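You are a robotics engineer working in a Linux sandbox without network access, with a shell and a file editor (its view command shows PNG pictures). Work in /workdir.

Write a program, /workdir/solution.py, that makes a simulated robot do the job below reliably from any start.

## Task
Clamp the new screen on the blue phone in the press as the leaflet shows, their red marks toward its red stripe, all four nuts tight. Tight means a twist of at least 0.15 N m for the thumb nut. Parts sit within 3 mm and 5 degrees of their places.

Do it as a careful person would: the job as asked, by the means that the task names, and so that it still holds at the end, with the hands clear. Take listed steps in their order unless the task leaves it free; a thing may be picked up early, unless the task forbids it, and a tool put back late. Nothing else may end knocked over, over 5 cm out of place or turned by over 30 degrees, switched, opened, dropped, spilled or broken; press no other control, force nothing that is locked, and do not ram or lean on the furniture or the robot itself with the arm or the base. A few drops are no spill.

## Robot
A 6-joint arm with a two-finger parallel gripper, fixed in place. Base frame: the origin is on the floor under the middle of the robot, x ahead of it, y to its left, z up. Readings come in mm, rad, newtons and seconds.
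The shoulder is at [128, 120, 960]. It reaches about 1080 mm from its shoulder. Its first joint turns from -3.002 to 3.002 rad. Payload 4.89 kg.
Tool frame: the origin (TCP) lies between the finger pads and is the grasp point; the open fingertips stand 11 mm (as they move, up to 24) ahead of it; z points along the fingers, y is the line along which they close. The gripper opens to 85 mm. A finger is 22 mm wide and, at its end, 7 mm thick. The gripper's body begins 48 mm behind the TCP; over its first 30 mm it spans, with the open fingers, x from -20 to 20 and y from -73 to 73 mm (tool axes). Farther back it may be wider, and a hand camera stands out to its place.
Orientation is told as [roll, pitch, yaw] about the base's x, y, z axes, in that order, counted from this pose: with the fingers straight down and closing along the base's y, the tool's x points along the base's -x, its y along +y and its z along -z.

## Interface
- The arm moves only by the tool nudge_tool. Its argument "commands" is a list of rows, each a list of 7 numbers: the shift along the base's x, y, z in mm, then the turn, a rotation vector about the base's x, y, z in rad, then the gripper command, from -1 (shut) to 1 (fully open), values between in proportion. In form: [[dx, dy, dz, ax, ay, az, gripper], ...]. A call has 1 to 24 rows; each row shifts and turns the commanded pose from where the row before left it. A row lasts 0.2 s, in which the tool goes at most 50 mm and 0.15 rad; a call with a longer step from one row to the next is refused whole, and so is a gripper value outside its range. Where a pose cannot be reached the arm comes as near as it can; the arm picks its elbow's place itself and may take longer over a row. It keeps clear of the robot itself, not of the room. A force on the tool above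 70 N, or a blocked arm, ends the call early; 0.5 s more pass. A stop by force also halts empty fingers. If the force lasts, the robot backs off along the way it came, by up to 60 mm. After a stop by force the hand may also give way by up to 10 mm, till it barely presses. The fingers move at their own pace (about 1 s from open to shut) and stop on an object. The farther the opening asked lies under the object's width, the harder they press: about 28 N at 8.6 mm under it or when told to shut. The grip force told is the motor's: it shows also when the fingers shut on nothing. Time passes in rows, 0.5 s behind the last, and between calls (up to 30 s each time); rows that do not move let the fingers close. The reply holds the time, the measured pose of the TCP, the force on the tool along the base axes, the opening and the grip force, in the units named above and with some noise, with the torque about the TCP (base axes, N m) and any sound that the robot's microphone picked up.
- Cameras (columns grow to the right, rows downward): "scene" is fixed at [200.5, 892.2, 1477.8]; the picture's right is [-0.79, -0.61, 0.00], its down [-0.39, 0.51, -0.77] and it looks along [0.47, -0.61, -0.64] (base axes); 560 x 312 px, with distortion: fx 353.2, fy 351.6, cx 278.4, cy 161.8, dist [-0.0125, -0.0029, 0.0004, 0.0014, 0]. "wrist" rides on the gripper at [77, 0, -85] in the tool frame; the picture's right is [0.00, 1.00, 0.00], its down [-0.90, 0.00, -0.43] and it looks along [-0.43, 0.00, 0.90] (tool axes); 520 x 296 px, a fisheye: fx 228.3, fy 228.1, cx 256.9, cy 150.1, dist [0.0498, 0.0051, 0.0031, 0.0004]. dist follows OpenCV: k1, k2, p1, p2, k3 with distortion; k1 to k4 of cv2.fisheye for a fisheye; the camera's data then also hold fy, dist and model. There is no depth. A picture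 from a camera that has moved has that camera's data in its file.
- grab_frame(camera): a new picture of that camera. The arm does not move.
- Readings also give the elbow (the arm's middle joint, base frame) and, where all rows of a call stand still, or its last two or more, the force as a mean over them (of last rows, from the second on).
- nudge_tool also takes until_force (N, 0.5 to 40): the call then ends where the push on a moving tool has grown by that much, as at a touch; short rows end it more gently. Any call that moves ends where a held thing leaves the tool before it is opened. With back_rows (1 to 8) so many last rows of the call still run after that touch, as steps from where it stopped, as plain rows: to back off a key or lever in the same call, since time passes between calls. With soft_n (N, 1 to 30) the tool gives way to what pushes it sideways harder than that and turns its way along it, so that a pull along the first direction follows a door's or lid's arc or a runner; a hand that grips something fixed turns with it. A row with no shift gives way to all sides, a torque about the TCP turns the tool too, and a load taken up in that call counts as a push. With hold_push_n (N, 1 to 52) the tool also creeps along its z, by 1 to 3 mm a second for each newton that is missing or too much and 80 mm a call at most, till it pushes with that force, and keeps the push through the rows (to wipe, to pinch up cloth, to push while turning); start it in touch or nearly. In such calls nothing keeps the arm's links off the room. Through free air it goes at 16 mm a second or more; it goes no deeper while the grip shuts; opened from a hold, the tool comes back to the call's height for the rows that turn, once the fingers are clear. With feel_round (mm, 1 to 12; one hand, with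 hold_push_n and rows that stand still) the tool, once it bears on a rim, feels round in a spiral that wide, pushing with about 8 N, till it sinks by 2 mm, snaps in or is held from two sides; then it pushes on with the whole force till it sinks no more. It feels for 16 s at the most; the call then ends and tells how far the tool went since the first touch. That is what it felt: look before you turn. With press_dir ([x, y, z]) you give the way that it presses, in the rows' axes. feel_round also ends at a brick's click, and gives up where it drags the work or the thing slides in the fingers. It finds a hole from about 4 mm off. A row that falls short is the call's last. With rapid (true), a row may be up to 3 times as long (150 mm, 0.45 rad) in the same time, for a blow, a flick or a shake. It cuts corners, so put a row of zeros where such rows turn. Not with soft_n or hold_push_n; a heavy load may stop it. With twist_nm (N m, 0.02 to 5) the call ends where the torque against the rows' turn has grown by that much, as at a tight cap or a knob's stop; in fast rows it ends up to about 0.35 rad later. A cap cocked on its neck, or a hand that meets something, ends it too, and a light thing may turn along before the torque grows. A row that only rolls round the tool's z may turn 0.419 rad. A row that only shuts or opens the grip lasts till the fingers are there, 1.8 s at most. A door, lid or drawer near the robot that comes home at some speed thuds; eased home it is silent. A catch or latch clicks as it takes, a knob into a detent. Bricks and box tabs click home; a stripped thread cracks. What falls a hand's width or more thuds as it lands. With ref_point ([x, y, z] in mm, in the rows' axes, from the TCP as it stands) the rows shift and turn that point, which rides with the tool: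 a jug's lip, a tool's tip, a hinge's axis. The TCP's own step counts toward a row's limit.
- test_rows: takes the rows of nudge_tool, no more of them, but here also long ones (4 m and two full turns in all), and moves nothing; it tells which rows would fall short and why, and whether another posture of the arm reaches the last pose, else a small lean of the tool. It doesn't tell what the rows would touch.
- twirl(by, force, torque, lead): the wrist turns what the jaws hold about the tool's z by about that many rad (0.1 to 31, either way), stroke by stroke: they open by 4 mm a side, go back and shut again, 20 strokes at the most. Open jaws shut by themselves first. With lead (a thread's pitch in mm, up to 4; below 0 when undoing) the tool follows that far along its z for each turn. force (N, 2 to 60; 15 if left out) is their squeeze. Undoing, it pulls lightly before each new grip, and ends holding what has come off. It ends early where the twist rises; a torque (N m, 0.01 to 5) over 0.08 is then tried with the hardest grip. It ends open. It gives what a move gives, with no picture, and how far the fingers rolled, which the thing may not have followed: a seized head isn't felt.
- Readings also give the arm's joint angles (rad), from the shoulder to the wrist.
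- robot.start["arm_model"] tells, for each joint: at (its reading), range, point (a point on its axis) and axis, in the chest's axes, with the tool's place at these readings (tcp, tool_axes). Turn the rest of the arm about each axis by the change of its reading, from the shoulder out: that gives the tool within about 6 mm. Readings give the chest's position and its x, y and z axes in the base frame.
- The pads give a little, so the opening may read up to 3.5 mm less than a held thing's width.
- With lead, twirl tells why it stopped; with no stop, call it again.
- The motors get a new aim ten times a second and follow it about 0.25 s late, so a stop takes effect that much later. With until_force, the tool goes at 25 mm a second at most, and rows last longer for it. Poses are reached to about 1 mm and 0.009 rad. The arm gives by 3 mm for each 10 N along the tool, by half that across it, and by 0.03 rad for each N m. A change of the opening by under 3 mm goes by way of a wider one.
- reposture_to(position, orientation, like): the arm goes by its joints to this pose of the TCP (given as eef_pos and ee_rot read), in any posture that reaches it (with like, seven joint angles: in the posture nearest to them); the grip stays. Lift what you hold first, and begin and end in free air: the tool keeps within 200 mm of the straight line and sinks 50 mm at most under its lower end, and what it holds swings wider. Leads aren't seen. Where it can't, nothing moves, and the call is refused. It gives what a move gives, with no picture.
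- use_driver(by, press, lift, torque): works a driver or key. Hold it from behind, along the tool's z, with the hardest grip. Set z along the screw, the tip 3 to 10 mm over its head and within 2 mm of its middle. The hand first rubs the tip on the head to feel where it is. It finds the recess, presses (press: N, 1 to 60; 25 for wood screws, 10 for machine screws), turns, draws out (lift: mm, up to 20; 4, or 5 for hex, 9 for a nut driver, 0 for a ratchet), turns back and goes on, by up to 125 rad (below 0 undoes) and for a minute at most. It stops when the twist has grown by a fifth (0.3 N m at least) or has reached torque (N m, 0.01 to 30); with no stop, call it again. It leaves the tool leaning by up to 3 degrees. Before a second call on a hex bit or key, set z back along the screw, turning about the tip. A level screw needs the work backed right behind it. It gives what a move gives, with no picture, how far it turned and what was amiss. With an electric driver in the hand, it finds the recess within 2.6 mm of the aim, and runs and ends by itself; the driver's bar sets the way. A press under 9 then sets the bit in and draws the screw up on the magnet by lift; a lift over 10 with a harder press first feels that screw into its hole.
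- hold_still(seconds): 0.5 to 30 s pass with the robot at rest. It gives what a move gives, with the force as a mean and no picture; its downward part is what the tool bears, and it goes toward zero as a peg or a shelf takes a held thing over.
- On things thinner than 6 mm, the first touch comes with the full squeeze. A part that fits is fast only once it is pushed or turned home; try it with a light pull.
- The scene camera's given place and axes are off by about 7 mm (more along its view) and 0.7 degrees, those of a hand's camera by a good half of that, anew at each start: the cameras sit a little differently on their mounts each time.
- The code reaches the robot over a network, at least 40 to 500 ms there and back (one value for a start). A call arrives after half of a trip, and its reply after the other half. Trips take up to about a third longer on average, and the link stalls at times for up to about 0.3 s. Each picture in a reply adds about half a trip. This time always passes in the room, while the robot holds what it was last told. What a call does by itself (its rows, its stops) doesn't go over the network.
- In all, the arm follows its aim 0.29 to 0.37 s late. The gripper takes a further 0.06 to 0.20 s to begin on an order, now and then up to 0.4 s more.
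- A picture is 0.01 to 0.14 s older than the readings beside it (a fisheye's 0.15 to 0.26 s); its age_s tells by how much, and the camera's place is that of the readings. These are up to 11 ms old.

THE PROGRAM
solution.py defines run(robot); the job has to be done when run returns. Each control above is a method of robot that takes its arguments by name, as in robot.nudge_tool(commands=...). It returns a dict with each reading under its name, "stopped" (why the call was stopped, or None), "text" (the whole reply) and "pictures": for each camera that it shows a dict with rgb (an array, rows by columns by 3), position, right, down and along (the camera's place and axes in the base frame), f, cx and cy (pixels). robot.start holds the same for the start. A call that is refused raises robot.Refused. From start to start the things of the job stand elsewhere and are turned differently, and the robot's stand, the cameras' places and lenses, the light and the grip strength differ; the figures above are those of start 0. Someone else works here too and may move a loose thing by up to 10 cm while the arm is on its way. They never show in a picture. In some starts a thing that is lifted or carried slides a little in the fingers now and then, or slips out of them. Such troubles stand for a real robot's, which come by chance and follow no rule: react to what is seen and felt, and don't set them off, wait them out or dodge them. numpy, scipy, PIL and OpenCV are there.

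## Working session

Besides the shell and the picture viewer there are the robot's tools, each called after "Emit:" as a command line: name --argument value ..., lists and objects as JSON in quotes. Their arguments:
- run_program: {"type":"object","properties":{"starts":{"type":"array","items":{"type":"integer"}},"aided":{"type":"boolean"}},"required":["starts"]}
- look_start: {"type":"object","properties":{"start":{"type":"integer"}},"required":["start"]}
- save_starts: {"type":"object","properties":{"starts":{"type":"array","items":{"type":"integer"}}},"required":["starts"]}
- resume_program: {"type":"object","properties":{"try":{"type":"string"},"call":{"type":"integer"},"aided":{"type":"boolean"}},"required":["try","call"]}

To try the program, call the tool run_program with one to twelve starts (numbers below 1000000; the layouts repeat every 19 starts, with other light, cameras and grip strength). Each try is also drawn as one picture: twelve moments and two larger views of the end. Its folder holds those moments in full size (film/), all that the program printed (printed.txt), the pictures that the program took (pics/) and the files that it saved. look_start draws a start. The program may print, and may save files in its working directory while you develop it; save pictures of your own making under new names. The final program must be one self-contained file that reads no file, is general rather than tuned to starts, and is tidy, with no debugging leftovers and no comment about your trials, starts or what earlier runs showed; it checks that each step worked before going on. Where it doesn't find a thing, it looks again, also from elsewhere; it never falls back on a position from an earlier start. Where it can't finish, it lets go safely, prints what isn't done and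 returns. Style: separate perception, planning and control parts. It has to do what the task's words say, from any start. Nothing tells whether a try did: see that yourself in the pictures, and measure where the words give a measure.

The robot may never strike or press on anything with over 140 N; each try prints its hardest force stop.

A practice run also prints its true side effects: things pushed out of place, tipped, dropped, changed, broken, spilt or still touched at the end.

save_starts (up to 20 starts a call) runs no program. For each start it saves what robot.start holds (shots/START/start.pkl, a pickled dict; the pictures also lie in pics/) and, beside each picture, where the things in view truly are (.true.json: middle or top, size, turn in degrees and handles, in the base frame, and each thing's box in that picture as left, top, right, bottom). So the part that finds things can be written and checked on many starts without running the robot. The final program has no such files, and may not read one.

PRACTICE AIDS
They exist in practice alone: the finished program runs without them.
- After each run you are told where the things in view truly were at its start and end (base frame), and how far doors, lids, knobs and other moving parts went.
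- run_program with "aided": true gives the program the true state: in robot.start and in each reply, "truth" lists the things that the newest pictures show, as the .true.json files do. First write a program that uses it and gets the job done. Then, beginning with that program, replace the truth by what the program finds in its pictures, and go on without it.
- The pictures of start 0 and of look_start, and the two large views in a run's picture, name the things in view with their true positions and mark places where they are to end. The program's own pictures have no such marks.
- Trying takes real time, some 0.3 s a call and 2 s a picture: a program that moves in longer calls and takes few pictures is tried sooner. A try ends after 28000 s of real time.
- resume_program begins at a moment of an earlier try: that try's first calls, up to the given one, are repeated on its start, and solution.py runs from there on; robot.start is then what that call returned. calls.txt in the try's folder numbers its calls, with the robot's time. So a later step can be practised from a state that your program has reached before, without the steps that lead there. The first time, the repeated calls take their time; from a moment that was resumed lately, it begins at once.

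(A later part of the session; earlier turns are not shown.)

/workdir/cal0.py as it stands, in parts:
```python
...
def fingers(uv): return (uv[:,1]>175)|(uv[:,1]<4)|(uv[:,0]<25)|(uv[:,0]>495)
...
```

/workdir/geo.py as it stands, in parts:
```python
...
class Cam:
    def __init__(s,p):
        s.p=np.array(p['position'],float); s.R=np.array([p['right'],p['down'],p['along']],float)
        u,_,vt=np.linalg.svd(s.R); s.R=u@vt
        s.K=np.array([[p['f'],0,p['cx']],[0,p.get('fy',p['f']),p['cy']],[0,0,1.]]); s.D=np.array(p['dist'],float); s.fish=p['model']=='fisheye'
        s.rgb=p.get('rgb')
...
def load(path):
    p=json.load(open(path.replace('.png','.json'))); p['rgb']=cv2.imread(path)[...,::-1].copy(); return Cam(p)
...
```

View /workdir/v/a.png

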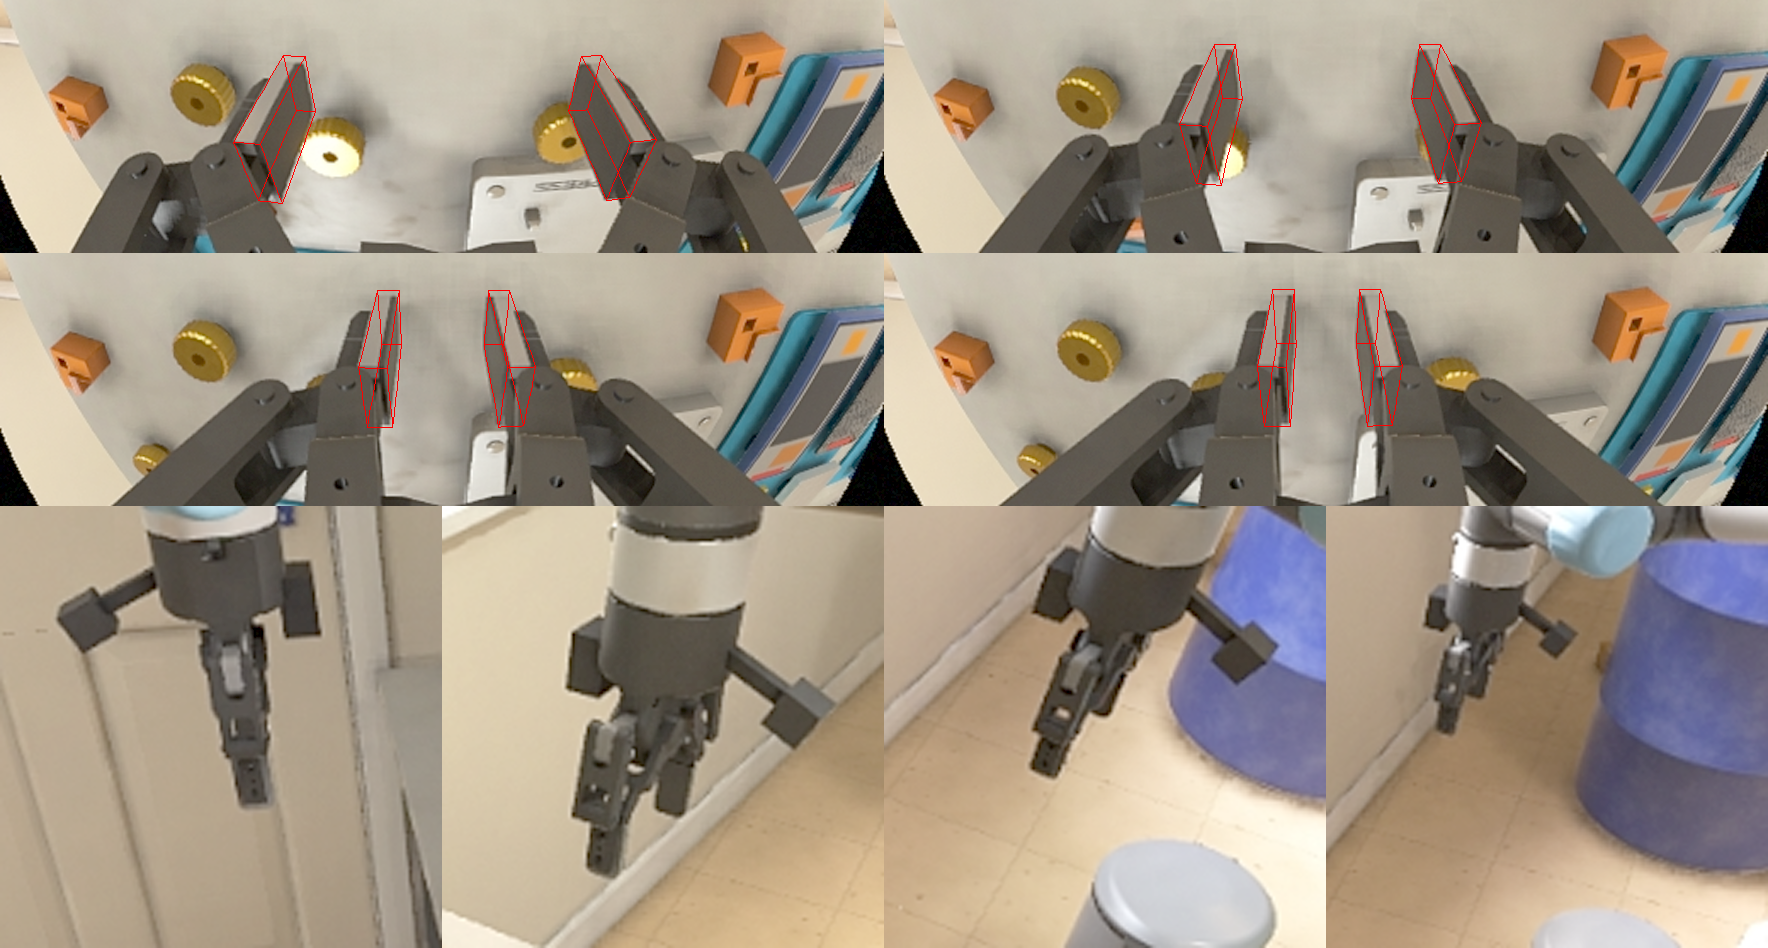

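```bash
mkdir -p /workdir/src; cd /workdir; cat > src/a_geometry.py <<'E'
"""Clamp the new screen on the blue phone in the screen press, as the leaflet shows.

Leaflet order: four corner stops, phone, screen, rubber pad, pressure plate,
two clamp bars, four washers, four thumb nuts.

Lengths are in mm and angles in rad. A pose is a 4x4 matrix in the base frame. A part's
frame has its origin in the middle of its underside. The hand frame has its origin at the
TCP, y along the closing line, z up the fingers and the camera on its -x side.
"""
import itertools
from dataclasses import dataclass, field

import cv2
import numpy as np
from scipy.ndimage import gaussian_filter1d
from scipy.optimize import least_squares
from scipy.spatial.transform import Rotation

# ======================================================================================
# Geometry of the hand and of the parts
# ======================================================================================


def frame(x=0.0, y=0.0, z=0.0, yaw=0.0, pitch=0.0, roll=0.0):
    pose = np.eye(4)
    pose[:3, :3] = Rotation.from_euler("xyz", [roll, pitch, yaw]).as_matrix()
    pose[:3, 3] = x, y, z
    return pose


def twist(vector):
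    """Pose from a shift and a rotation vector."""
    pose = np.eye(4)
    pose[:3, :3] = Rotation.from_rotvec(vector[3:]).as_matrix()
    pose[:3, 3] = vector[:3]
    return pose


def inverse(pose):
    return np.linalg.inv(pose)


def transform(pose, points):
    return np.asarray(points, float) @ pose[:3, :3].T + pose[:3, 3]


def raised(pose, height):
    return frame(z=height) @ pose


def at_height(pose, z):
    return raised(pose, z - pose[2, 3])


def place_of(pose):
    return pose[:3, 3]


def yaw_of(pose):
    return np.arctan2(pose[1, 0], pose[0, 0])


def tilt_of(pose):
    return np.arccos(np.clip(pose[2, 2], -1, 1))


def turn_between(start, end):
    """Rotation vector, in base axes, that takes one pose's axes to the other's."""
    return Rotation.from_matrix(end[:3, :3] @ start[:3, :3].T).as_rotvec()


def apart(one, other):
    """Horizontal distance between two poses."""
    return np.linalg.norm(one[:2, 3] - other[:2, 3])


def wrap(angle, period=2 * np.pi):
    return (angle + period / 2) % period - period / 2


def rectangle(length, width, x=0.0, y=0.0, corner=0.0):
    """Outline of a rectangle, with rounded corners if a radius is given."""
    points = []
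    for quarter, (sx, sy) in enumerate([(1, 1), (-1, 1), (-1, -1), (1, -1)]):
        for angle in (quarter + np.linspace(0, 1, 4 if corner else 1)) * np.pi / 2:
            points.append([x + sx * (length / 2 - corner) + corner * np.cos(angle),
                           y + sy * (width / 2 - corner) + corner * np.sin(angle)])
    return np.array(points)


def circle(diameter, x=0.0, y=0.0, sides=24):
    angles = np.arange(sides) * 2 * np.pi / sides
    return np.c_[x + diameter / 2 * np.cos(angles), y + diameter / 2 * np.sin(angles)]


def prism(outline, *heights):
    """Corners of an outline repeated at the given heights."""
    return np.vstack([np.c_[outline, np.full(len(outline), float(z))] for z in heights])


def box(xs, ys, zs):
    return np.array(list(itertools.product(xs, ys, zs)), float)


def fingertip(gap):
    """How far the fingertips stand ahead of the TCP; they swing on 55 mm links."""
    return 24.1 - 55 + np.sqrt(55 ** 2 - ((gap - 14) / 2) ** 2)


def finger_solids(gap):
    """Convex pieces of both fingers in the hand frame."""
    end, half = -fingertip(gap), gap / 2
    linkage = [(half + 1, end + 37), (half + 38, end + 37), (half / 2 + 52, 75), (11, 75), (11, 55)]
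    one = [box((-11, 11), (half, half + 7), (end, end + 38)),
           box((-8, 8), (half + 7, half + 14), (end + 12, end + 38)),
           np.array([(x, y, z) for x in (-19, 19) for y, z in linkage], float)]
    return one + [solid * [1, -1, 1] for solid in one]


@dataclass
class Edge:
    """A convex piece whose outline shows in pictures, and the colour change to look for there.

    With a sign, the first mix of red, green and blue is higher (+1) or lower (-1) inside the
    outline. With sign 0 any change in the mixes counts.
    """
    corners: np.ndarray
    mixes: tuple
    sign: int = 0
    solid: bool = True


def printed(outline, z, mixes, sign):
    """A flat mark or the mouth of a hole."""
    return Edge(prism(outline, z), mixes, sign, solid=False)


@dataclass(eq=False)
class Kind:
    """A kind of part: its size, its edges and the turn after which it looks the same."""
    name: str
    size: tuple
    edges: list = field(repr=False)
    period: float = 2 * np.pi


RED = ((1, -0.5, -0.5),)
BRIGHT = ((0.4, 0.4, 0.2),)
RED_ONLY = ((1, 0, 0),)
YELLOW = ((0.5, 0.5, -1),)
BRASS = ((0.5, 0.5, -1), (0.12, 0.12, 0.12))
ANY_COLOUR = ((0.6, 0, 0), (0, 0.6, 0), (0, 0, 0.6))
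E
cat > src/b_parts.py <<'E'

SLAB = rectangle(130, 58, corner=4)
STOP_HOLE = -6.0
STOP_FIN = np.array([(x, y, z) for y in (-0.5, 13) for x, z in ((1, 14), (-1.5, 14), (-1.5, 19), (-2.5, 18.3))])

STOP = Kind("corner stop", (26, 26, 19), [
    Edge(box((-13, 1), (-13, 13), (0, 14)), RED, 1),
    Edge(box((-13, 13), (-13, 1), (0, 14)), RED, 1),
    Edge(STOP_FIN, RED, 1),
    Edge(STOP_FIN[:, [1, 0, 2]], RED, 1),
    printed(rectangle(6.6, 6.6, STOP_HOLE, STOP_HOLE), 14, RED_ONLY, -1)])
PHONE = Kind("blue phone", (130, 58, 8), [
    Edge(prism(SLAB, 0, 8), ANY_COLOUR)])
SCREEN = Kind("new screen", (130, 58, 2), [
    Edge(prism(SLAB, 0, 2), ANY_COLOUR)])
PAD = Kind("yellow rubber pad", (130, 58, 5), [Edge(prism(SLAB, 0, 5), YELLOW, 1)], np.pi)
PLATE = Kind("pressure plate", (130, 58, 8), [Edge(prism(SLAB, 0, 8), ANY_COLOUR)], np.pi)
BAR = Kind("clamp bar", (116, 20, 9), [
    Edge(prism(rectangle(116, 20), 0, 9), BRIGHT, -1),
    printed(circle(7, 48), 9, BRIGHT, -1),
    printed(circle(7, -48), 9, BRIGHT, -1)], np.pi)
WASHER = Kind("nylon washer", (18, 18, 4), [Edge(prism(circle(18), 0, 4), RED_ONLY, 1)], 0)
NUT = Kind("thumb nut", (26, 26, 16), [
    Edge(prism(circle(26), 0, 16), BRASS),
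    printed(circle(6.4), 16, RED_ONLY, -1)], 0)

# The press's frame lies in the middle of its top face, with x toward the red stripe.
PRESS = Kind("press", (200, 130, 12), [
    printed(rectangle(9, 44, 90.5), 0, RED, 1),
    Edge(prism(rectangle(200, 130, corner=6), 0), BRIGHT)])
E
cat > src/c_view.py <<'E'


# ======================================================================================
# Perception: cameras and edge fitting
# ======================================================================================


class View:
    """One picture with its camera. A hand camera's view also knows what the fingers hide."""

    def __init__(self, picture, hand=None, gap=None):
        self.rgb = picture["rgb"].astype(np.float32)
        self.focal = np.array([picture["f"], picture.get("fy", picture["f"])])
        self.centre = np.array([picture["cx"], picture["cy"]])
        self.dist = np.array(picture.get("dist", np.zeros(5)), float)
        self.fisheye = picture.get("model") == "fisheye"
        axes = np.array([picture["right"], picture["down"], picture["along"]]).T
        self.told = np.eye(4)
        self.told[:3, :3] = Rotation.from_matrix(axes).as_matrix()
        self.told[:3, 3] = picture["position"]
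        self.hand, self.gap = hand, gap
        self.set_mount(np.zeros(6))

    def set_mount(self, mount):
        """Correct the told camera pose by the camera's offset on its mount."""
        self.pose = self.told @ twist(mount)
        self.clear = np.zeros(self.rgb.shape[:2], np.uint8)
        self.clear[3:-3, 3:-3] = 1
        if self.hand is None:
            return
        rows, cols = np.indices(self.clear.shape)
        self.clear[np.hypot(cols - self.centre[0], rows - self.centre[1]) > 1.1 * self.focal[0]] = 0
        self.clear[-12:] = 0
        hidden = np.zeros_like(self.clear)
        for solid in finger_solids(self.gap):
            dense = np.vstack([solid, (solid[:, None] + solid[None]).reshape(-1, 3) / 2])
            pixels = self.project(transform(self.hand, dense))
            cv2.fillConvexPoly(hidden, cv2.convexHull(np.round(pixels).astype(np.int32)), 1)
        margin = 5 if np.any(mount) else 17
        self.clear[cv2.dilate(hidden, np.ones((margin, margin), np.uint8)) > 0] = 0

    def project(self, points, pose=None):
        pose = self.pose if pose is None else pose
        local = (np.asarray(points, float) - pose[:3, 3]) @ pose[:3, :3]
        k = self.dist
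        if self.fisheye:
            radius = np.hypot(local[..., 0], local[..., 1]) + 1e-9
            angle = np.arctan2(radius, local[..., 2])
            square = angle * angle
            scale = angle * (1 + square * (k[0] + square * (k[1] + square * (k[2] + square * k[3])))) / radius
            flat = local[..., :2] * scale[..., None]
        else:
            flat = local[..., :2] / np.maximum(local[..., 2:], 1e-3)
            square = np.minimum((flat ** 2).sum(-1, keepdims=True), 2.0)
            flat = flat * (1 + square * (k[0] + square * k[1]))
        return flat * self.focal + self.centre

    def sees(self, pixels):
        """Which of the pixels lie in the picture and aren't hidden by the fingers."""
        cols = np.clip(np.round(pixels[..., 0]), 0, self.clear.shape[1] - 1).astype(int)
        rows = np.clip(np.round(pixels[..., 1]), 0, self.clear.shape[0] - 1).astype(int)
        return self.clear[rows, cols] > 0

    def sample(self, pixels):
        pixels = pixels.astype(np.float32)
        return cv2.remap(self.rgb, pixels[..., 0], pixels[..., 1], cv2.INTER_CUBIC,
                         borderMode=cv2.BORDER_REPLICATE)

    def colours(self, points):
        """Colours at those of the points that are in sight."""
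        pixels = self.project(points)
        return self.sample(pixels[None])[0][self.sees(pixels)]


def outline_points(view, kind, pose):
    """Points along a part's outlines as this view sees them.

    Returns, for each edge of the kind, the edge with its points and tangents in the part's frame.
    """
    to_camera = inverse(view.pose) @ pose

    def flatten(points):
        local = transform(to_camera, points)
        return local[:, :2] / np.maximum(local[:, 2:], 1.0) * view.focal[0]

    hulls = []
    for edge in kind.edges:
        flat = flatten(edge.corners).astype(np.float32)
        order = cv2.convexHull(flat, returnPoints=False).ravel()
        hulls.append((edge.corners[order], flat[order]))
    found = []
    for edge, (corners, flat) in zip(kind.edges, hulls):
        spans = np.roll(corners, -1, axis=0) - corners
        lengths = np.linalg.norm(view.project(transform(pose, corners + spans))
                                 - view.project(transform(pose, corners)), axis=1)
        counts = np.clip((lengths / 2.5).astype(int), 1, 40)
        side = np.repeat(np.arange(len(corners)), counts)
        shares = np.concatenate([(np.arange(count) + 1) / (count + 1) for count in counts])
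        points = corners[side] + shares[:, None] * spans[side]
        keep = lengths[side] > 0.3
        for other, (_, around) in zip(kind.edges, hulls):
            if other is not edge and edge.solid and other.solid:
                along = np.roll(around, -1, axis=0) - around
                along /= np.linalg.norm(along, axis=1, keepdims=True) + 1e-9
                offset = flatten(points)[:, None] - around
                keep &= (along[:, 0] * offset[..., 1] - along[:, 1] * offset[..., 0]).min(1) < 0.05
        tangents = spans[side] / (np.linalg.norm(spans[side], axis=1, keepdims=True) + 1e-9)
        found.append((edge, points[keep], tangents[keep]))
    return found


@dataclass
class Matches:
    """Outline points of one part paired with the edges that one view shows next to them."""
    view: View
    points: np.ndarray
    pixels: np.ndarray
    normals: np.ndarray
    strength: np.ndarray
    edge_index: np.ndarray
    share_seen: float

    def errors(self, pose, camera=None):
        return ((self.view.project(transform(pose, self.points), camera) - self.pixels) * self.normals).sum(1)


def match_edges(view, kind, pose, reach):
    """Search up to reach pixels across a part's outlines for the edges in the picture."""
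    step = 0.25
    offsets = np.arange(-reach - 2, reach + 2 + step / 2, step)
    nearness = np.exp(-0.5 * (offsets / (1.2 * reach)) ** 2) * (np.abs(offsets) <= reach)
    columns, total = [], 0
    for index, (edge, points, tangents) in enumerate(outline_points(view, kind, pose)):
        total += len(points)
        pixels = view.project(transform(pose, points))
        along = view.project(transform(pose, points + 0.1 * tangents)) - pixels
        normals = along[:, ::-1] * [1, -1] / (np.linalg.norm(along, axis=1, keepdims=True) + 1e-9)
        seen = view.sees(pixels) & view.sees(pixels + 2 * normals) & view.sees(pixels - 2 * normals)
        if not seen.any():
            continue
        points, pixels, normals = points[seen], pixels[seen], normals[seen]
        probes = pixels[:, None] + offsets[None, :, None] * normals[:, None]
        profiles = view.sample(probes) @ np.array(edge.mixes, np.float32).T
        slopes = gaussian_filter1d(profiles, 0.7 / step, axis=1, order=1, mode="nearest") / step
        response = -edge.sign * slopes[..., 0] if edge.sign else np.linalg.norm(slopes, axis=2)
        peaks = (response >= np.roll(response, 1, 1)) & (response >= np.roll(response, -1, 1))
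        score = np.maximum(response, 0) * peaks * nearness * view.sees(probes)
        best = np.clip(score.argmax(1), 1, len(offsets) - 2)
        rows = np.arange(len(best))
        before, peak, after = (response[rows, best + shift] for shift in (-1, 0, 1))
        shift = np.clip(0.5 * (after - before) / np.maximum(2 * peak - before - after, 1e-6), -1, 1)
        found = pixels + (offsets[best] + shift * step)[:, None] * normals
        columns.append((points, found, normals, peak * (score[rows, best] > 0), np.full(len(best), index)))
    if not columns:
        return None
    joined = [np.concatenate(column) for column in zip(*columns)]
    return Matches(view, *joined, share_seen=len(joined[0]) / total)


@dataclass(eq=False)
class Thing:
    """A part at a pose, with how well the pictures bore that pose out."""
    kind: Kind
    pose: np.ndarray
    support: float = 0.0
    share_seen: float = 0.0


ON_BENCH = (30, 30, 0, 0, 0, 1)
ANY_HEIGHT = (30, 30, 30, 0, 0, 1)
MOUNT_SPREAD = np.array([4, 4, 4, 0.01, 0.01, 0.01])
WEAKEST_EDGE = 2.5


def fit(things, views, spread=ON_BENCH, reaches=(6, 3, 2), axes=None, mount=None):
    """Move the things until their outlines lie on the edges in the views.

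    spread tells how far a thing may be off along and about each of its axes (or the given
    axes); 0 fixes that freedom. With mount, the camera's offset is fitted too, and returned.
    """
    spread = np.array(spread, float)
    free = spread > 0
    width = free.sum() + 1
    first = [thing.pose for thing in things]
    pivots = [pose.copy() for pose in first]
    if axes is not None:
        for pivot in pivots:
            pivot[:3, :3] = axes[:3, :3]
    scale = np.tile(np.r_[spread[free], 0.3], len(things))
    state = np.zeros(len(scale))
    if mount is not None:
        scale, state = np.r_[scale, MOUNT_SPREAD], np.r_[state, mount]

    def unpack(values, index):
        own = values[index * width:(index + 1) * width]
        change = np.zeros(6)
        change[free] = own[:-1]
        return pivots[index] @ twist(change) @ inverse(pivots[index]) @ first[index], own[-1]

    def errors(values, pairs):
        placed = [unpack(values, index) for index in range(len(things))]
        offset = None if mount is None else twist(values[-6:])
        return [match.errors(placed[index][0], None if offset is None else match.view.told @ offset)
                + placed[index][1] for index, match in pairs]

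    pairs = []
    for reach in reaches:
        pairs = [(index, match_edges(view, thing.kind, thing.pose, reach))
                 for index, thing in enumerate(things) for view in views]
        pairs = [(index, match) for index, match in pairs if match is not None]
        if not pairs:
            break
        strength = np.concatenate([match.strength for _, match in pairs])
        weights = np.clip(strength / 10, 0, 1) * (strength > WEAKEST_EDGE)
        state = least_squares(
            lambda values: np.r_[np.concatenate(errors(values, pairs)) * weights, 0.5 * values / scale],
            state, x_scale=scale, loss="cauchy", f_scale=max(0.35, reach / 6), max_nfev=12).x
        for index, thing in enumerate(things):
            thing.pose = unpack(state, index)[0]
        if mount is not None:
            for view in views:
                view.set_mount(state[-6:])
    remaining = errors(state, pairs)
    for index, thing in enumerate(things):
        own = [(match, error) for (owner, match), error in zip(pairs, remaining) if owner == index]
        good = [(np.abs(error) < 1) & (match.strength > WEAKEST_EDGE) for match, error in own]
        thing.support = float(np.concatenate(good).mean()) if own else 0.0
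        thing.share_seen = max((match.share_seen for match, _ in own), default=0.0)
    return None if mount is None else state[-6:]
E
cat > dev.py <<'E'
import glob,json,sys
exec(''.join(open(f).read() for f in sorted(glob.glob('/workdir/src/[a-z]_*.py'))))
np.set_printoptions(suppress=True,linewidth=170,precision=2)
CAM=np.eye(4); CAM[:3,:3]=Rotation.from_matrix(np.array([[0,1,0],[.9035,0,.4287],[.4287,0,-.9035]]).T).as_matrix(); CAM[:3,3]=[-77.3,-.5,84.9]
def loadv(path,gap=85,mount=None):
    p=json.load(open(path.replace('.png','.json'))); p['rgb']=cv2.imread(path)[...,::-1].copy()
    v=View(p)
    if v.fisheye: v=View(p,v.told@inverse(CAM),gap)
    if mount is not None: v.set_mount(mount)
    v.path=path
    return v
def save(path,rgb): cv2.imwrite(path,np.ascontiguousarray(np.clip(rgb,0,255).astype(np.uint8)[...,::-1]))
def overlay(v,things,k=4,mask=False,reach=2):
    im=cv2.resize(np.clip(v.rgb,0,255).astype(np.uint8),None,fx=k,fy=k,interpolation=cv2.INTER_CUBIC)
    if mask:
        cs,_=cv2.findContours(cv2.resize(v.clear,None,fx=k,fy=k,interpolation=cv2.INTER_NEAREST),cv2.RETR_LIST,cv2.CHAIN_APPROX_NONE); cv2.drawContours(im,cs,-1,(255,0,255),1)
    for t in things:
        m=match_edges(v,t.kind,t.pose,reach)
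        if m is None: continue
        e=m.errors(t.pose)
        for p,ee,s in zip(v.project(transform(t.pose,m.points)),e,m.strength):
            q=(p+.5)*k-.5; cv2.circle(im,(int(q[0]*16),int(q[1]*16)),int(16*max(.7,k/4)),(0,255,0) if abs(ee)<1 and s>WEAKEST_EDGE else (255,0,0),-1,cv2.LINE_AA,4)
    return im
def crop(v,things,P,r=40,k=5,out=None,**kw):
    im=overlay(v,things,k,**kw); u,w=(v.project(np.array(P,float))+.5)*k
    im=cv2.getRectSubPix(im,(2*r*k,2*r*k),(round(u)+.5,round(w)+.5))[::-1,::-1]
    return im if out is None else cv2.resize(im,(out,out),interpolation=cv2.INTER_AREA)
def grid(ims,n):
    ims=list(ims)
    while len(ims)%n: ims.append(ims[0]*0)
    return np.vstack([np.hstack(ims[i:i+n]) for i in range(0,len(ims),n)])
def show(t): return '%s %s yaw %.2f sup %.2f seen %.2f'%(t.kind.name,place_of(t.pose),np.degrees(yaw_of(t.pose)),t.support,t.share_seen)
def pics(run): return sorted(glob.glob(f'/workdir/runs/{run}/pics/*wrist.png'),key=lambda f:int(f.split('/')[-1].split('_')[0]))
E
cat > m2.py <<'E'
from dev import *
import time
V5=[loadv(f) for f in pics('005_start0')[1:22]]; V4=[loadv(f) for f in pics('004_start0')]
W=[Thing(WASHER,frame(723,y,752)) for y in (296,250,204,158)]
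P=Thing(PRESS,frame(718,404,752))
t=time.time()
mount=fit(W+[P],V5[:15],ANY_HEIGHT,(8,5,3,2,2),mount=np.zeros(6)); print(mount[:3],np.degrees(mount[3:]),time.time()-t)
np.save('mount0.npy',mount)
for v in V5+V4: v.set_mount(mount)
for t in W+[P]: print(show(t))
r=np.radians
T=[Thing(STOP,frame(660,221,740,r(105))),Thing(STOP,frame(571,460,740,r(6))),Thing(STOP,frame(600,141,740,r(-10))),Thing(STOP,frame(878,147,740,0)),
 Thing(NUT,frame(603,282,740)),Thing(NUT,frame(595,375,740)),Thing(NUT,frame(579,229,740)),Thing(NUT,frame(673,156,740)),Thing(BAR,frame(784,217,740,r(-97))),Thing(BAR,frame(831,245,740,r(-93))),
 Thing(PHONE,frame(630,542,752,r(-1))),Thing(SCREEN,frame(633,634,752,r(-1))),Thing(PAD,frame(784,538,752,r(-1))),Thing(PLATE,frame(786,630,752,r(-1)))]
VV=V5+V4[16:]
for t in T:
    vs=[v for v in VV if np.linalg.norm(place_of(v.pose)-place_of(t.pose))<260]
    fit([t],vs,ANY_HEIGHT); print(show(t),len(vs))
    ps=[]
    for v in vs:
        u=Thing(t.kind,t.pose); fit([u],[v])
        if u.share_seen>.9: ps.append(np.r_[place_of(u.pose)[:2]-place_of(t.pose)[:2],np.degrees(yaw_of(u.pose)-yaw_of(t.pose))])
    print('    single',len(ps),np.sqrt(np.mean(np.square(ps),0)) if ps else '')
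ims=[crop(v,T,[660,221,750],36) for v in V5[15:19]]+[crop(V4[20],T,[603,282,750],36),crop(V5[16],T,[673,156,750],36),crop(V4[22],T,[778,170,745],36),crop(V4[22],T,[790,262,745],36)]
save('v/a.png',np.vstack([grid(ims,4),cv2.resize(np.hstack([overlay(V4[23],T+[P],2,True),overlay(V4[17],T+[P],2,True)])[::-1,::-1],(1440,410),interpolation=cv2.INTER_AREA)]))
E
python3 m2.py
```

```text
[-2.21  3.06  0.37] [ 0.22  0.42 -0.2 ] 13.558202266693115
nylon washer [723.02 295.23 752.44] yaw -3.93 sup 0.86 seen 1.00
nylon washer [723.05 249.23 752.32] yaw -3.18 sup 0.88 seen 1.00
nylon washer [722.99 203.23 752.43] yaw -4.96 sup 0.90 seen 1.00
nylon washer [723.07 157.25 752.39] yaw -7.05 sup 0.91 seen 1.00
press [718.15 404.19 751.76] yaw 0.03 sup 0.96 seen 0.95
corner stop [659.86 220.59 741.85] yaw 104.57 sup 0.90 seen 1.00 23
    single 17 [0.27 0.26 0.94]
corner stop [570.65 459.23 741.63] yaw 5.74 sup 0.89 seen 1.00 14
    single 7 [0.37 0.34 0.56]
corner stop [599.85 140.79 742.53] yaw -10.32 sup 0.87 seen 1.00 13
    single 6 [0.34 0.32 0.22]
corner stop [877.01 146.73 741.63] yaw 0.54 sup 0.90 seen 1.00 6
    single 2 [0.16 0.06 0.32]
thumb nut [602.88 280.97 740.14] yaw 16.01 sup 0.76 seen 1.00 23
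    single 13 [ 0.22  0.2  37.16]
thumb nut [595.51 374.69 740.19] yaw 22.49 sup 0.77 seen 1.00 21
    single 10 [ 0.15  0.19 20.93]
thumb nut [579.4  228.78 740.09] yaw -16.45 sup 0.81 seen 1.00 20
    single 8 [ 0.34  0.14 18.57]
thumb nut [673.   155.58 740.11] yaw -22.11 sup 0.78 seen 1.00 17
    single 9 [ 0.21  0.19 22.17]
clamp bar [783.81 216.46 740.23] yaw -96.81 sup 0.95 seen 1.00 18
    single 11 [0.14 0.12 0.08]
clamp bar [831.29 244.55 740.  ] yaw -92.60 sup 0.99 seen 1.00 16
    single 7 [0.13 0.11 0.08]
blue phone [628.68 541.61 755.63] yaw -0.64 sup 0.25 seen 1.00 12
    single 3 [4.33 4.79 1.27]
new screen [632.76 633.59 752.35] yaw -1.42 sup 0.89 seen 1.00 4
    single 1 [0.03 0.   0.06]
yellow rubber pad [784.24 537.68 752.61] yaw -1.52 sup 0.98 seen 1.00 6
    single 1 [0.05 0.15 0.13]
pressure plate [790.07 630.49 747.42] yaw -1.51 sup 0.96 seen 1.00 3
    single 1 [0.01 0.   0.  ]
```

View /workdir/v/a.png

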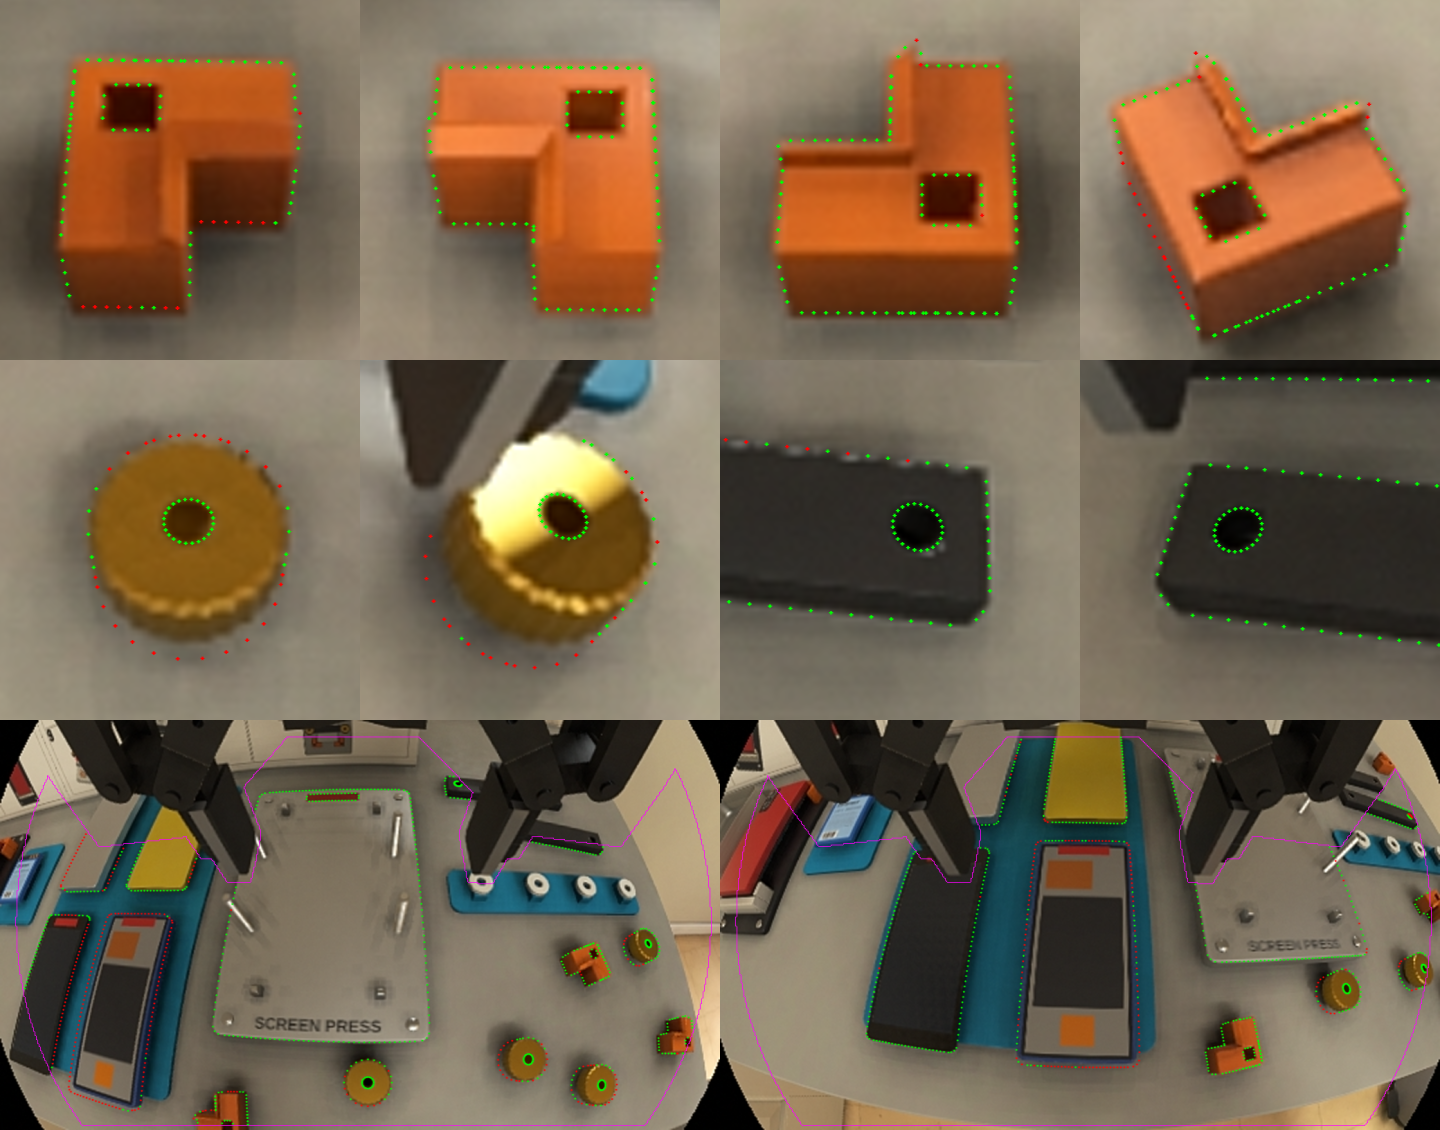

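```bash
cd /workdir; cat > m3.py <<'E'
from dev import *
mount=np.load('mount0.npy')
V5=[loadv(f,85,mount) for f in pics('005_start0')[1:22]]; V4=[loadv(f,85,mount) for f in pics('004_start0')]
VV=V5+V4[16:]
r=np.radians
def shapefit(make,p0,things,dist=200,sig=1.0):
    p=np.array(p0,float)
    for it in range(4):
        k=make(p); data=[]
        for t in things:
            t.kind=k
            vs=[v for v in VV if np.linalg.norm(place_of(v.pose)-place_of(t.pose))<dist]
            fit([t],vs,reaches=(2,))
            for v in vs:
                m=match_edges(v,k,t.pose,2.5)
                if m is None: continue
                # sensitivity: move each point with its nearest corners
                J=[]
                for i in range(len(p)):
                    q=p.copy(); q[i]+=.01; k2=make(q); d=np.zeros_like(m.points)
                    for ei,(e,e2) in enumerate(zip(k.edges,k2.edges)):
                        s=m.edge_index==ei
                        if not s.any(): continue
                        A=e.corners; D=(e2.corners-A)/.01; n=len(A)
                        ii,jj=np.triu_indices(n,1); S=A[jj]-A[ii]; L=(S*S).sum(1)+1e-9
                        tt=np.clip(((m.points[s][:,None]-A[ii])*S).sum(2)/L,0,1)
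                        dd=np.linalg.norm(A[ii]+tt[...,None]*S-m.points[s][:,None],axis=2); b=dd.argmin(1); tb=tt[np.arange(len(b)),b][:,None]
                        d[s]=D[ii[b]]*(1-tb)+D[jj[b]]*tb
                    J.append((((v.project(transform(t.pose,m.points+.01*d))-v.project(transform(t.pose,m.points)))*m.normals).sum(1))/.01)
                ok=m.strength>6
                data.append((np.array(J).T[ok],m.errors(t.pose)[ok]))
        J=np.vstack([d[0] for d in data]); e=np.concatenate([d[1] for d in data])
        s=least_squares(lambda x:np.r_[J@x+e,x*.3],p*0,loss='cauchy',f_scale=.4).x; p+=s
        print(p,np.median(np.abs(e)),[round(t.support,2) for t in things])
    for t in things: print(show(t))
    return p
def stop(p):
    H,a,w,hx,hs,fx,fz,gx,gz,fe=p
    F=np.array([(x,y,z) for y in (-.5,fe) for x,z in ((w,H),(w-2,H),(fx,fz),(gx,gz))])
    return Kind('s',(26,26,19),[Edge(box((-a,w),(-a,a),(0,H)),RED,1),Edge(box((-a,a),(-a,w),(0,H)),RED,1),Edge(F,RED,1),Edge(F[:,[1,0,2]],RED,1),printed(rectangle(hs,hs,hx,hx),H,RED_ONLY,-1)])
T=[Thing(STOP,frame(659.9,220.6,740,r(105))),Thing(STOP,frame(570.6,459.2,740,r(6))),Thing(STOP,frame(600,141,740,r(-10))),Thing(STOP,frame(877,146.7,740,0))]
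if __name__=='__main__':
    shapefit(stop,[15.5,13,1,-6,6.6,-1.5,19.3,-2.5,18.5,13],T)
    def nut(p): return Kind('n',(26,26,16),[Edge(np.vstack([prism(circle(p[0]),p[1],p[2]),prism(circle(p[5]),p[3])]),BRASS),printed(circle(p[4]),p[3],RED_ONLY,-1)])
    N=[Thing(NUT,frame(603,281,740)),Thing(NUT,frame(595.5,374.7,740)),Thing(NUT,frame(579.4,228.8,740)),Thing(NUT,frame(673,155.6,740))]
    shapefit(nut,[25.5,5,15,16,6.4,24],N)
    def bar(p): return Kind('b',(26,26,16),[Edge(prism(rectangle(p[0],p[1]),0,p[2]),BRIGHT,-1),printed(circle(p[3],p[4]),p[2],BRIGHT,-1),printed(circle(p[3],-p[4]),p[2],BRIGHT,-1)])
    shapefit(bar,[116,20,9,7,48],[Thing(BAR,frame(783.8,216.5,740,r(-96.8))),Thing(BAR,frame(831.3,244.5,740,r(-92.6)))])
    def was(p): return Kind('w',(26,26,16),[Edge(prism(circle(p[0]),p[1],p[2]),RED_ONLY,1),printed(circle(p[3]),p[2],RED_ONLY,-1)])
    shapefit(was,[18,0,4,7],[Thing(WASHER,frame(723,y,752)) for y in (295.2,249.2,203.2,157.2)])
    def prs(p): return Kind('p',(26,26,16),[printed(rectangle(p[0],p[1],p[2]),0,RED,1),Edge(prism(rectangle(p[3],p[4],corner=6),p[5]),BRIGHT)])
    shapefit(prs,[9,44,90.5,200,130,0],[Thing(PRESS,frame(718.15,404.2,752))],250)
    def rect(v,pose,w,h,res):
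        a=(np.arange(int(w/res))+.5)*res-w/2; b=(np.arange(int(h/res))+.5)*res-h/2
        P=np.stack(np.broadcast_arrays(a[None],-b[:,None],0.),-1); im=np.clip(v.sample(v.project(transform(pose,P))),0,255).astype(np.uint8).copy()
        for x in range(-70,71,10):
            for y in range(-30,31,10): cv2.circle(im,(int((x+w/2)/res),int((h/2-y)/res)),2 if x or y else 4,(0,255,0),-1)
        return im
    save('v/a.png',grid([rect(V4[23],frame(629.9,541.6,760,r(-1.45)),150,75,1/6),rect(V4[24],frame(632.4,633.6,754,r(-1.45)),150,75,1/6)],2))
E
python3 m3.py
```

```text
[16.36 12.86  1.01 -5.88  6.44 -0.39 18.83 -1.91 18.22 12.94] 0.28416283645901663 [0.89, 0.65, 0.74, 0.0]
[16.45 12.85  0.98 -5.91  6.45 -0.21 18.7  -2.27 18.57 12.97] 0.23884642655912686 [0.96, 0.8, 0.89, 0.0]
[16.47 12.86  0.97 -5.92  6.45 -0.24 18.74 -2.17 18.83 12.96] 0.2388481567699048 [0.96, 0.8, 0.89, 0.0]
[16.48 12.86  0.96 -5.93  6.45 -0.26 18.75 -2.04 18.71 12.97] 0.23992683531648787 [0.96, 0.8, 0.9, 0.0]
s [659.9  220.63 740.  ] yaw 104.62 sup 0.96 seen 1.00
s [570.67 459.33 740.  ] yaw 5.84 sup 0.80 seen 1.00
s [599.9  140.44 740.  ] yaw -10.75 sup 0.90 seen 1.00
s [877.  146.7 740. ] yaw 0.00 sup 0.00 seen 0.00
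[25.13  6.11 14.98 16.23  6.2  23.5 ] 0.3607034325817293 [0.87, 0.89, 0.94, 0.89]
[25.06  6.2  15.02 16.26  6.21 23.57] 0.21809523342638437 [0.91, 0.97, 0.96, 0.94]
[25.06  6.2  15.01 16.27  6.2  23.54] 0.2167433767529202 [0.91, 0.98, 0.97, 0.94]
[25.09  6.21 15.03 16.27  6.21 23.58] 0.22305754439468195 [0.92, 0.98, 0.98, 0.94]
n [602.99 281.02 740.  ] yaw 7.09 sup 0.92 seen 1.00
n [595.61 374.86 740.  ] yaw -0.30 sup 0.98 seen 1.00
n [579.43 228.81 740.  ] yaw 13.02 sup 0.98 seen 1.00
n [672.98 155.53 740.  ] yaw -0.09 sup 0.94 seen 1.00
[116.04  19.67   9.02   7.09  48.07] 0.22385330173523446 [0.94, 0.95]
[116.01  19.61   9.08   7.08  48.06] 0.18927406156238064 [0.94, 0.95]
[115.99  19.57   9.12   7.08  48.04] 0.1817611649247988 [0.94, 0.95]
[115.97  19.55   9.16   7.08  48.04] 0.18355785027431584 [0.94, 0.95]
b [783.86 216.53 740.  ] yaw -96.83 sup 0.94 seen 1.00
b [831.32 244.54 740.  ] yaw -92.55 sup 0.95 seen 0.66
[18.05  0.71  3.86  6.73] 0.2501673298229002 [0.95, 0.95, 0.95, 0.94]
[18.06  0.78  3.87  6.72] 0.21699650663710662 [0.95, 0.94, 0.96, 0.94]
[18.06  0.79  3.87  6.73] 0.21904179076681288 [0.95, 0.95, 0.96, 0.94]
[18.06  0.8   3.88  6.72] 0.2203597003928388 [0.95, 0.94, 0.96, 0.94]
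w [723.   295.29 752.  ] yaw 1.01 sup 0.95 seen 1.00
w [723.04 249.27 752.  ] yaw 3.16 sup 0.94 seen 1.00
w [723.03 203.24 752.  ] yaw 1.54 sup 0.96 seen 1.00
w [723.01 157.27 752.  ] yaw 3.17 sup 0.94 seen 1.00
[  8.87  43.87  90.53 199.78 129.59  -0.23] 0.262329704113025 [0.95]
[  8.87  43.89  90.54 199.8  129.6   -0.26] 0.15218037120743114 [0.94]
[  8.87  43.89  90.54 199.8  129.6   -0.27] 0.15247872222968858 [0.94]
[  8.87  43.89  90.54 199.8  129.6   -0.27] 0.15334818953894916 [0.94]
p [718.1  404.26 752.  ] yaw -0.00 sup 0.94 seen 0.95
```

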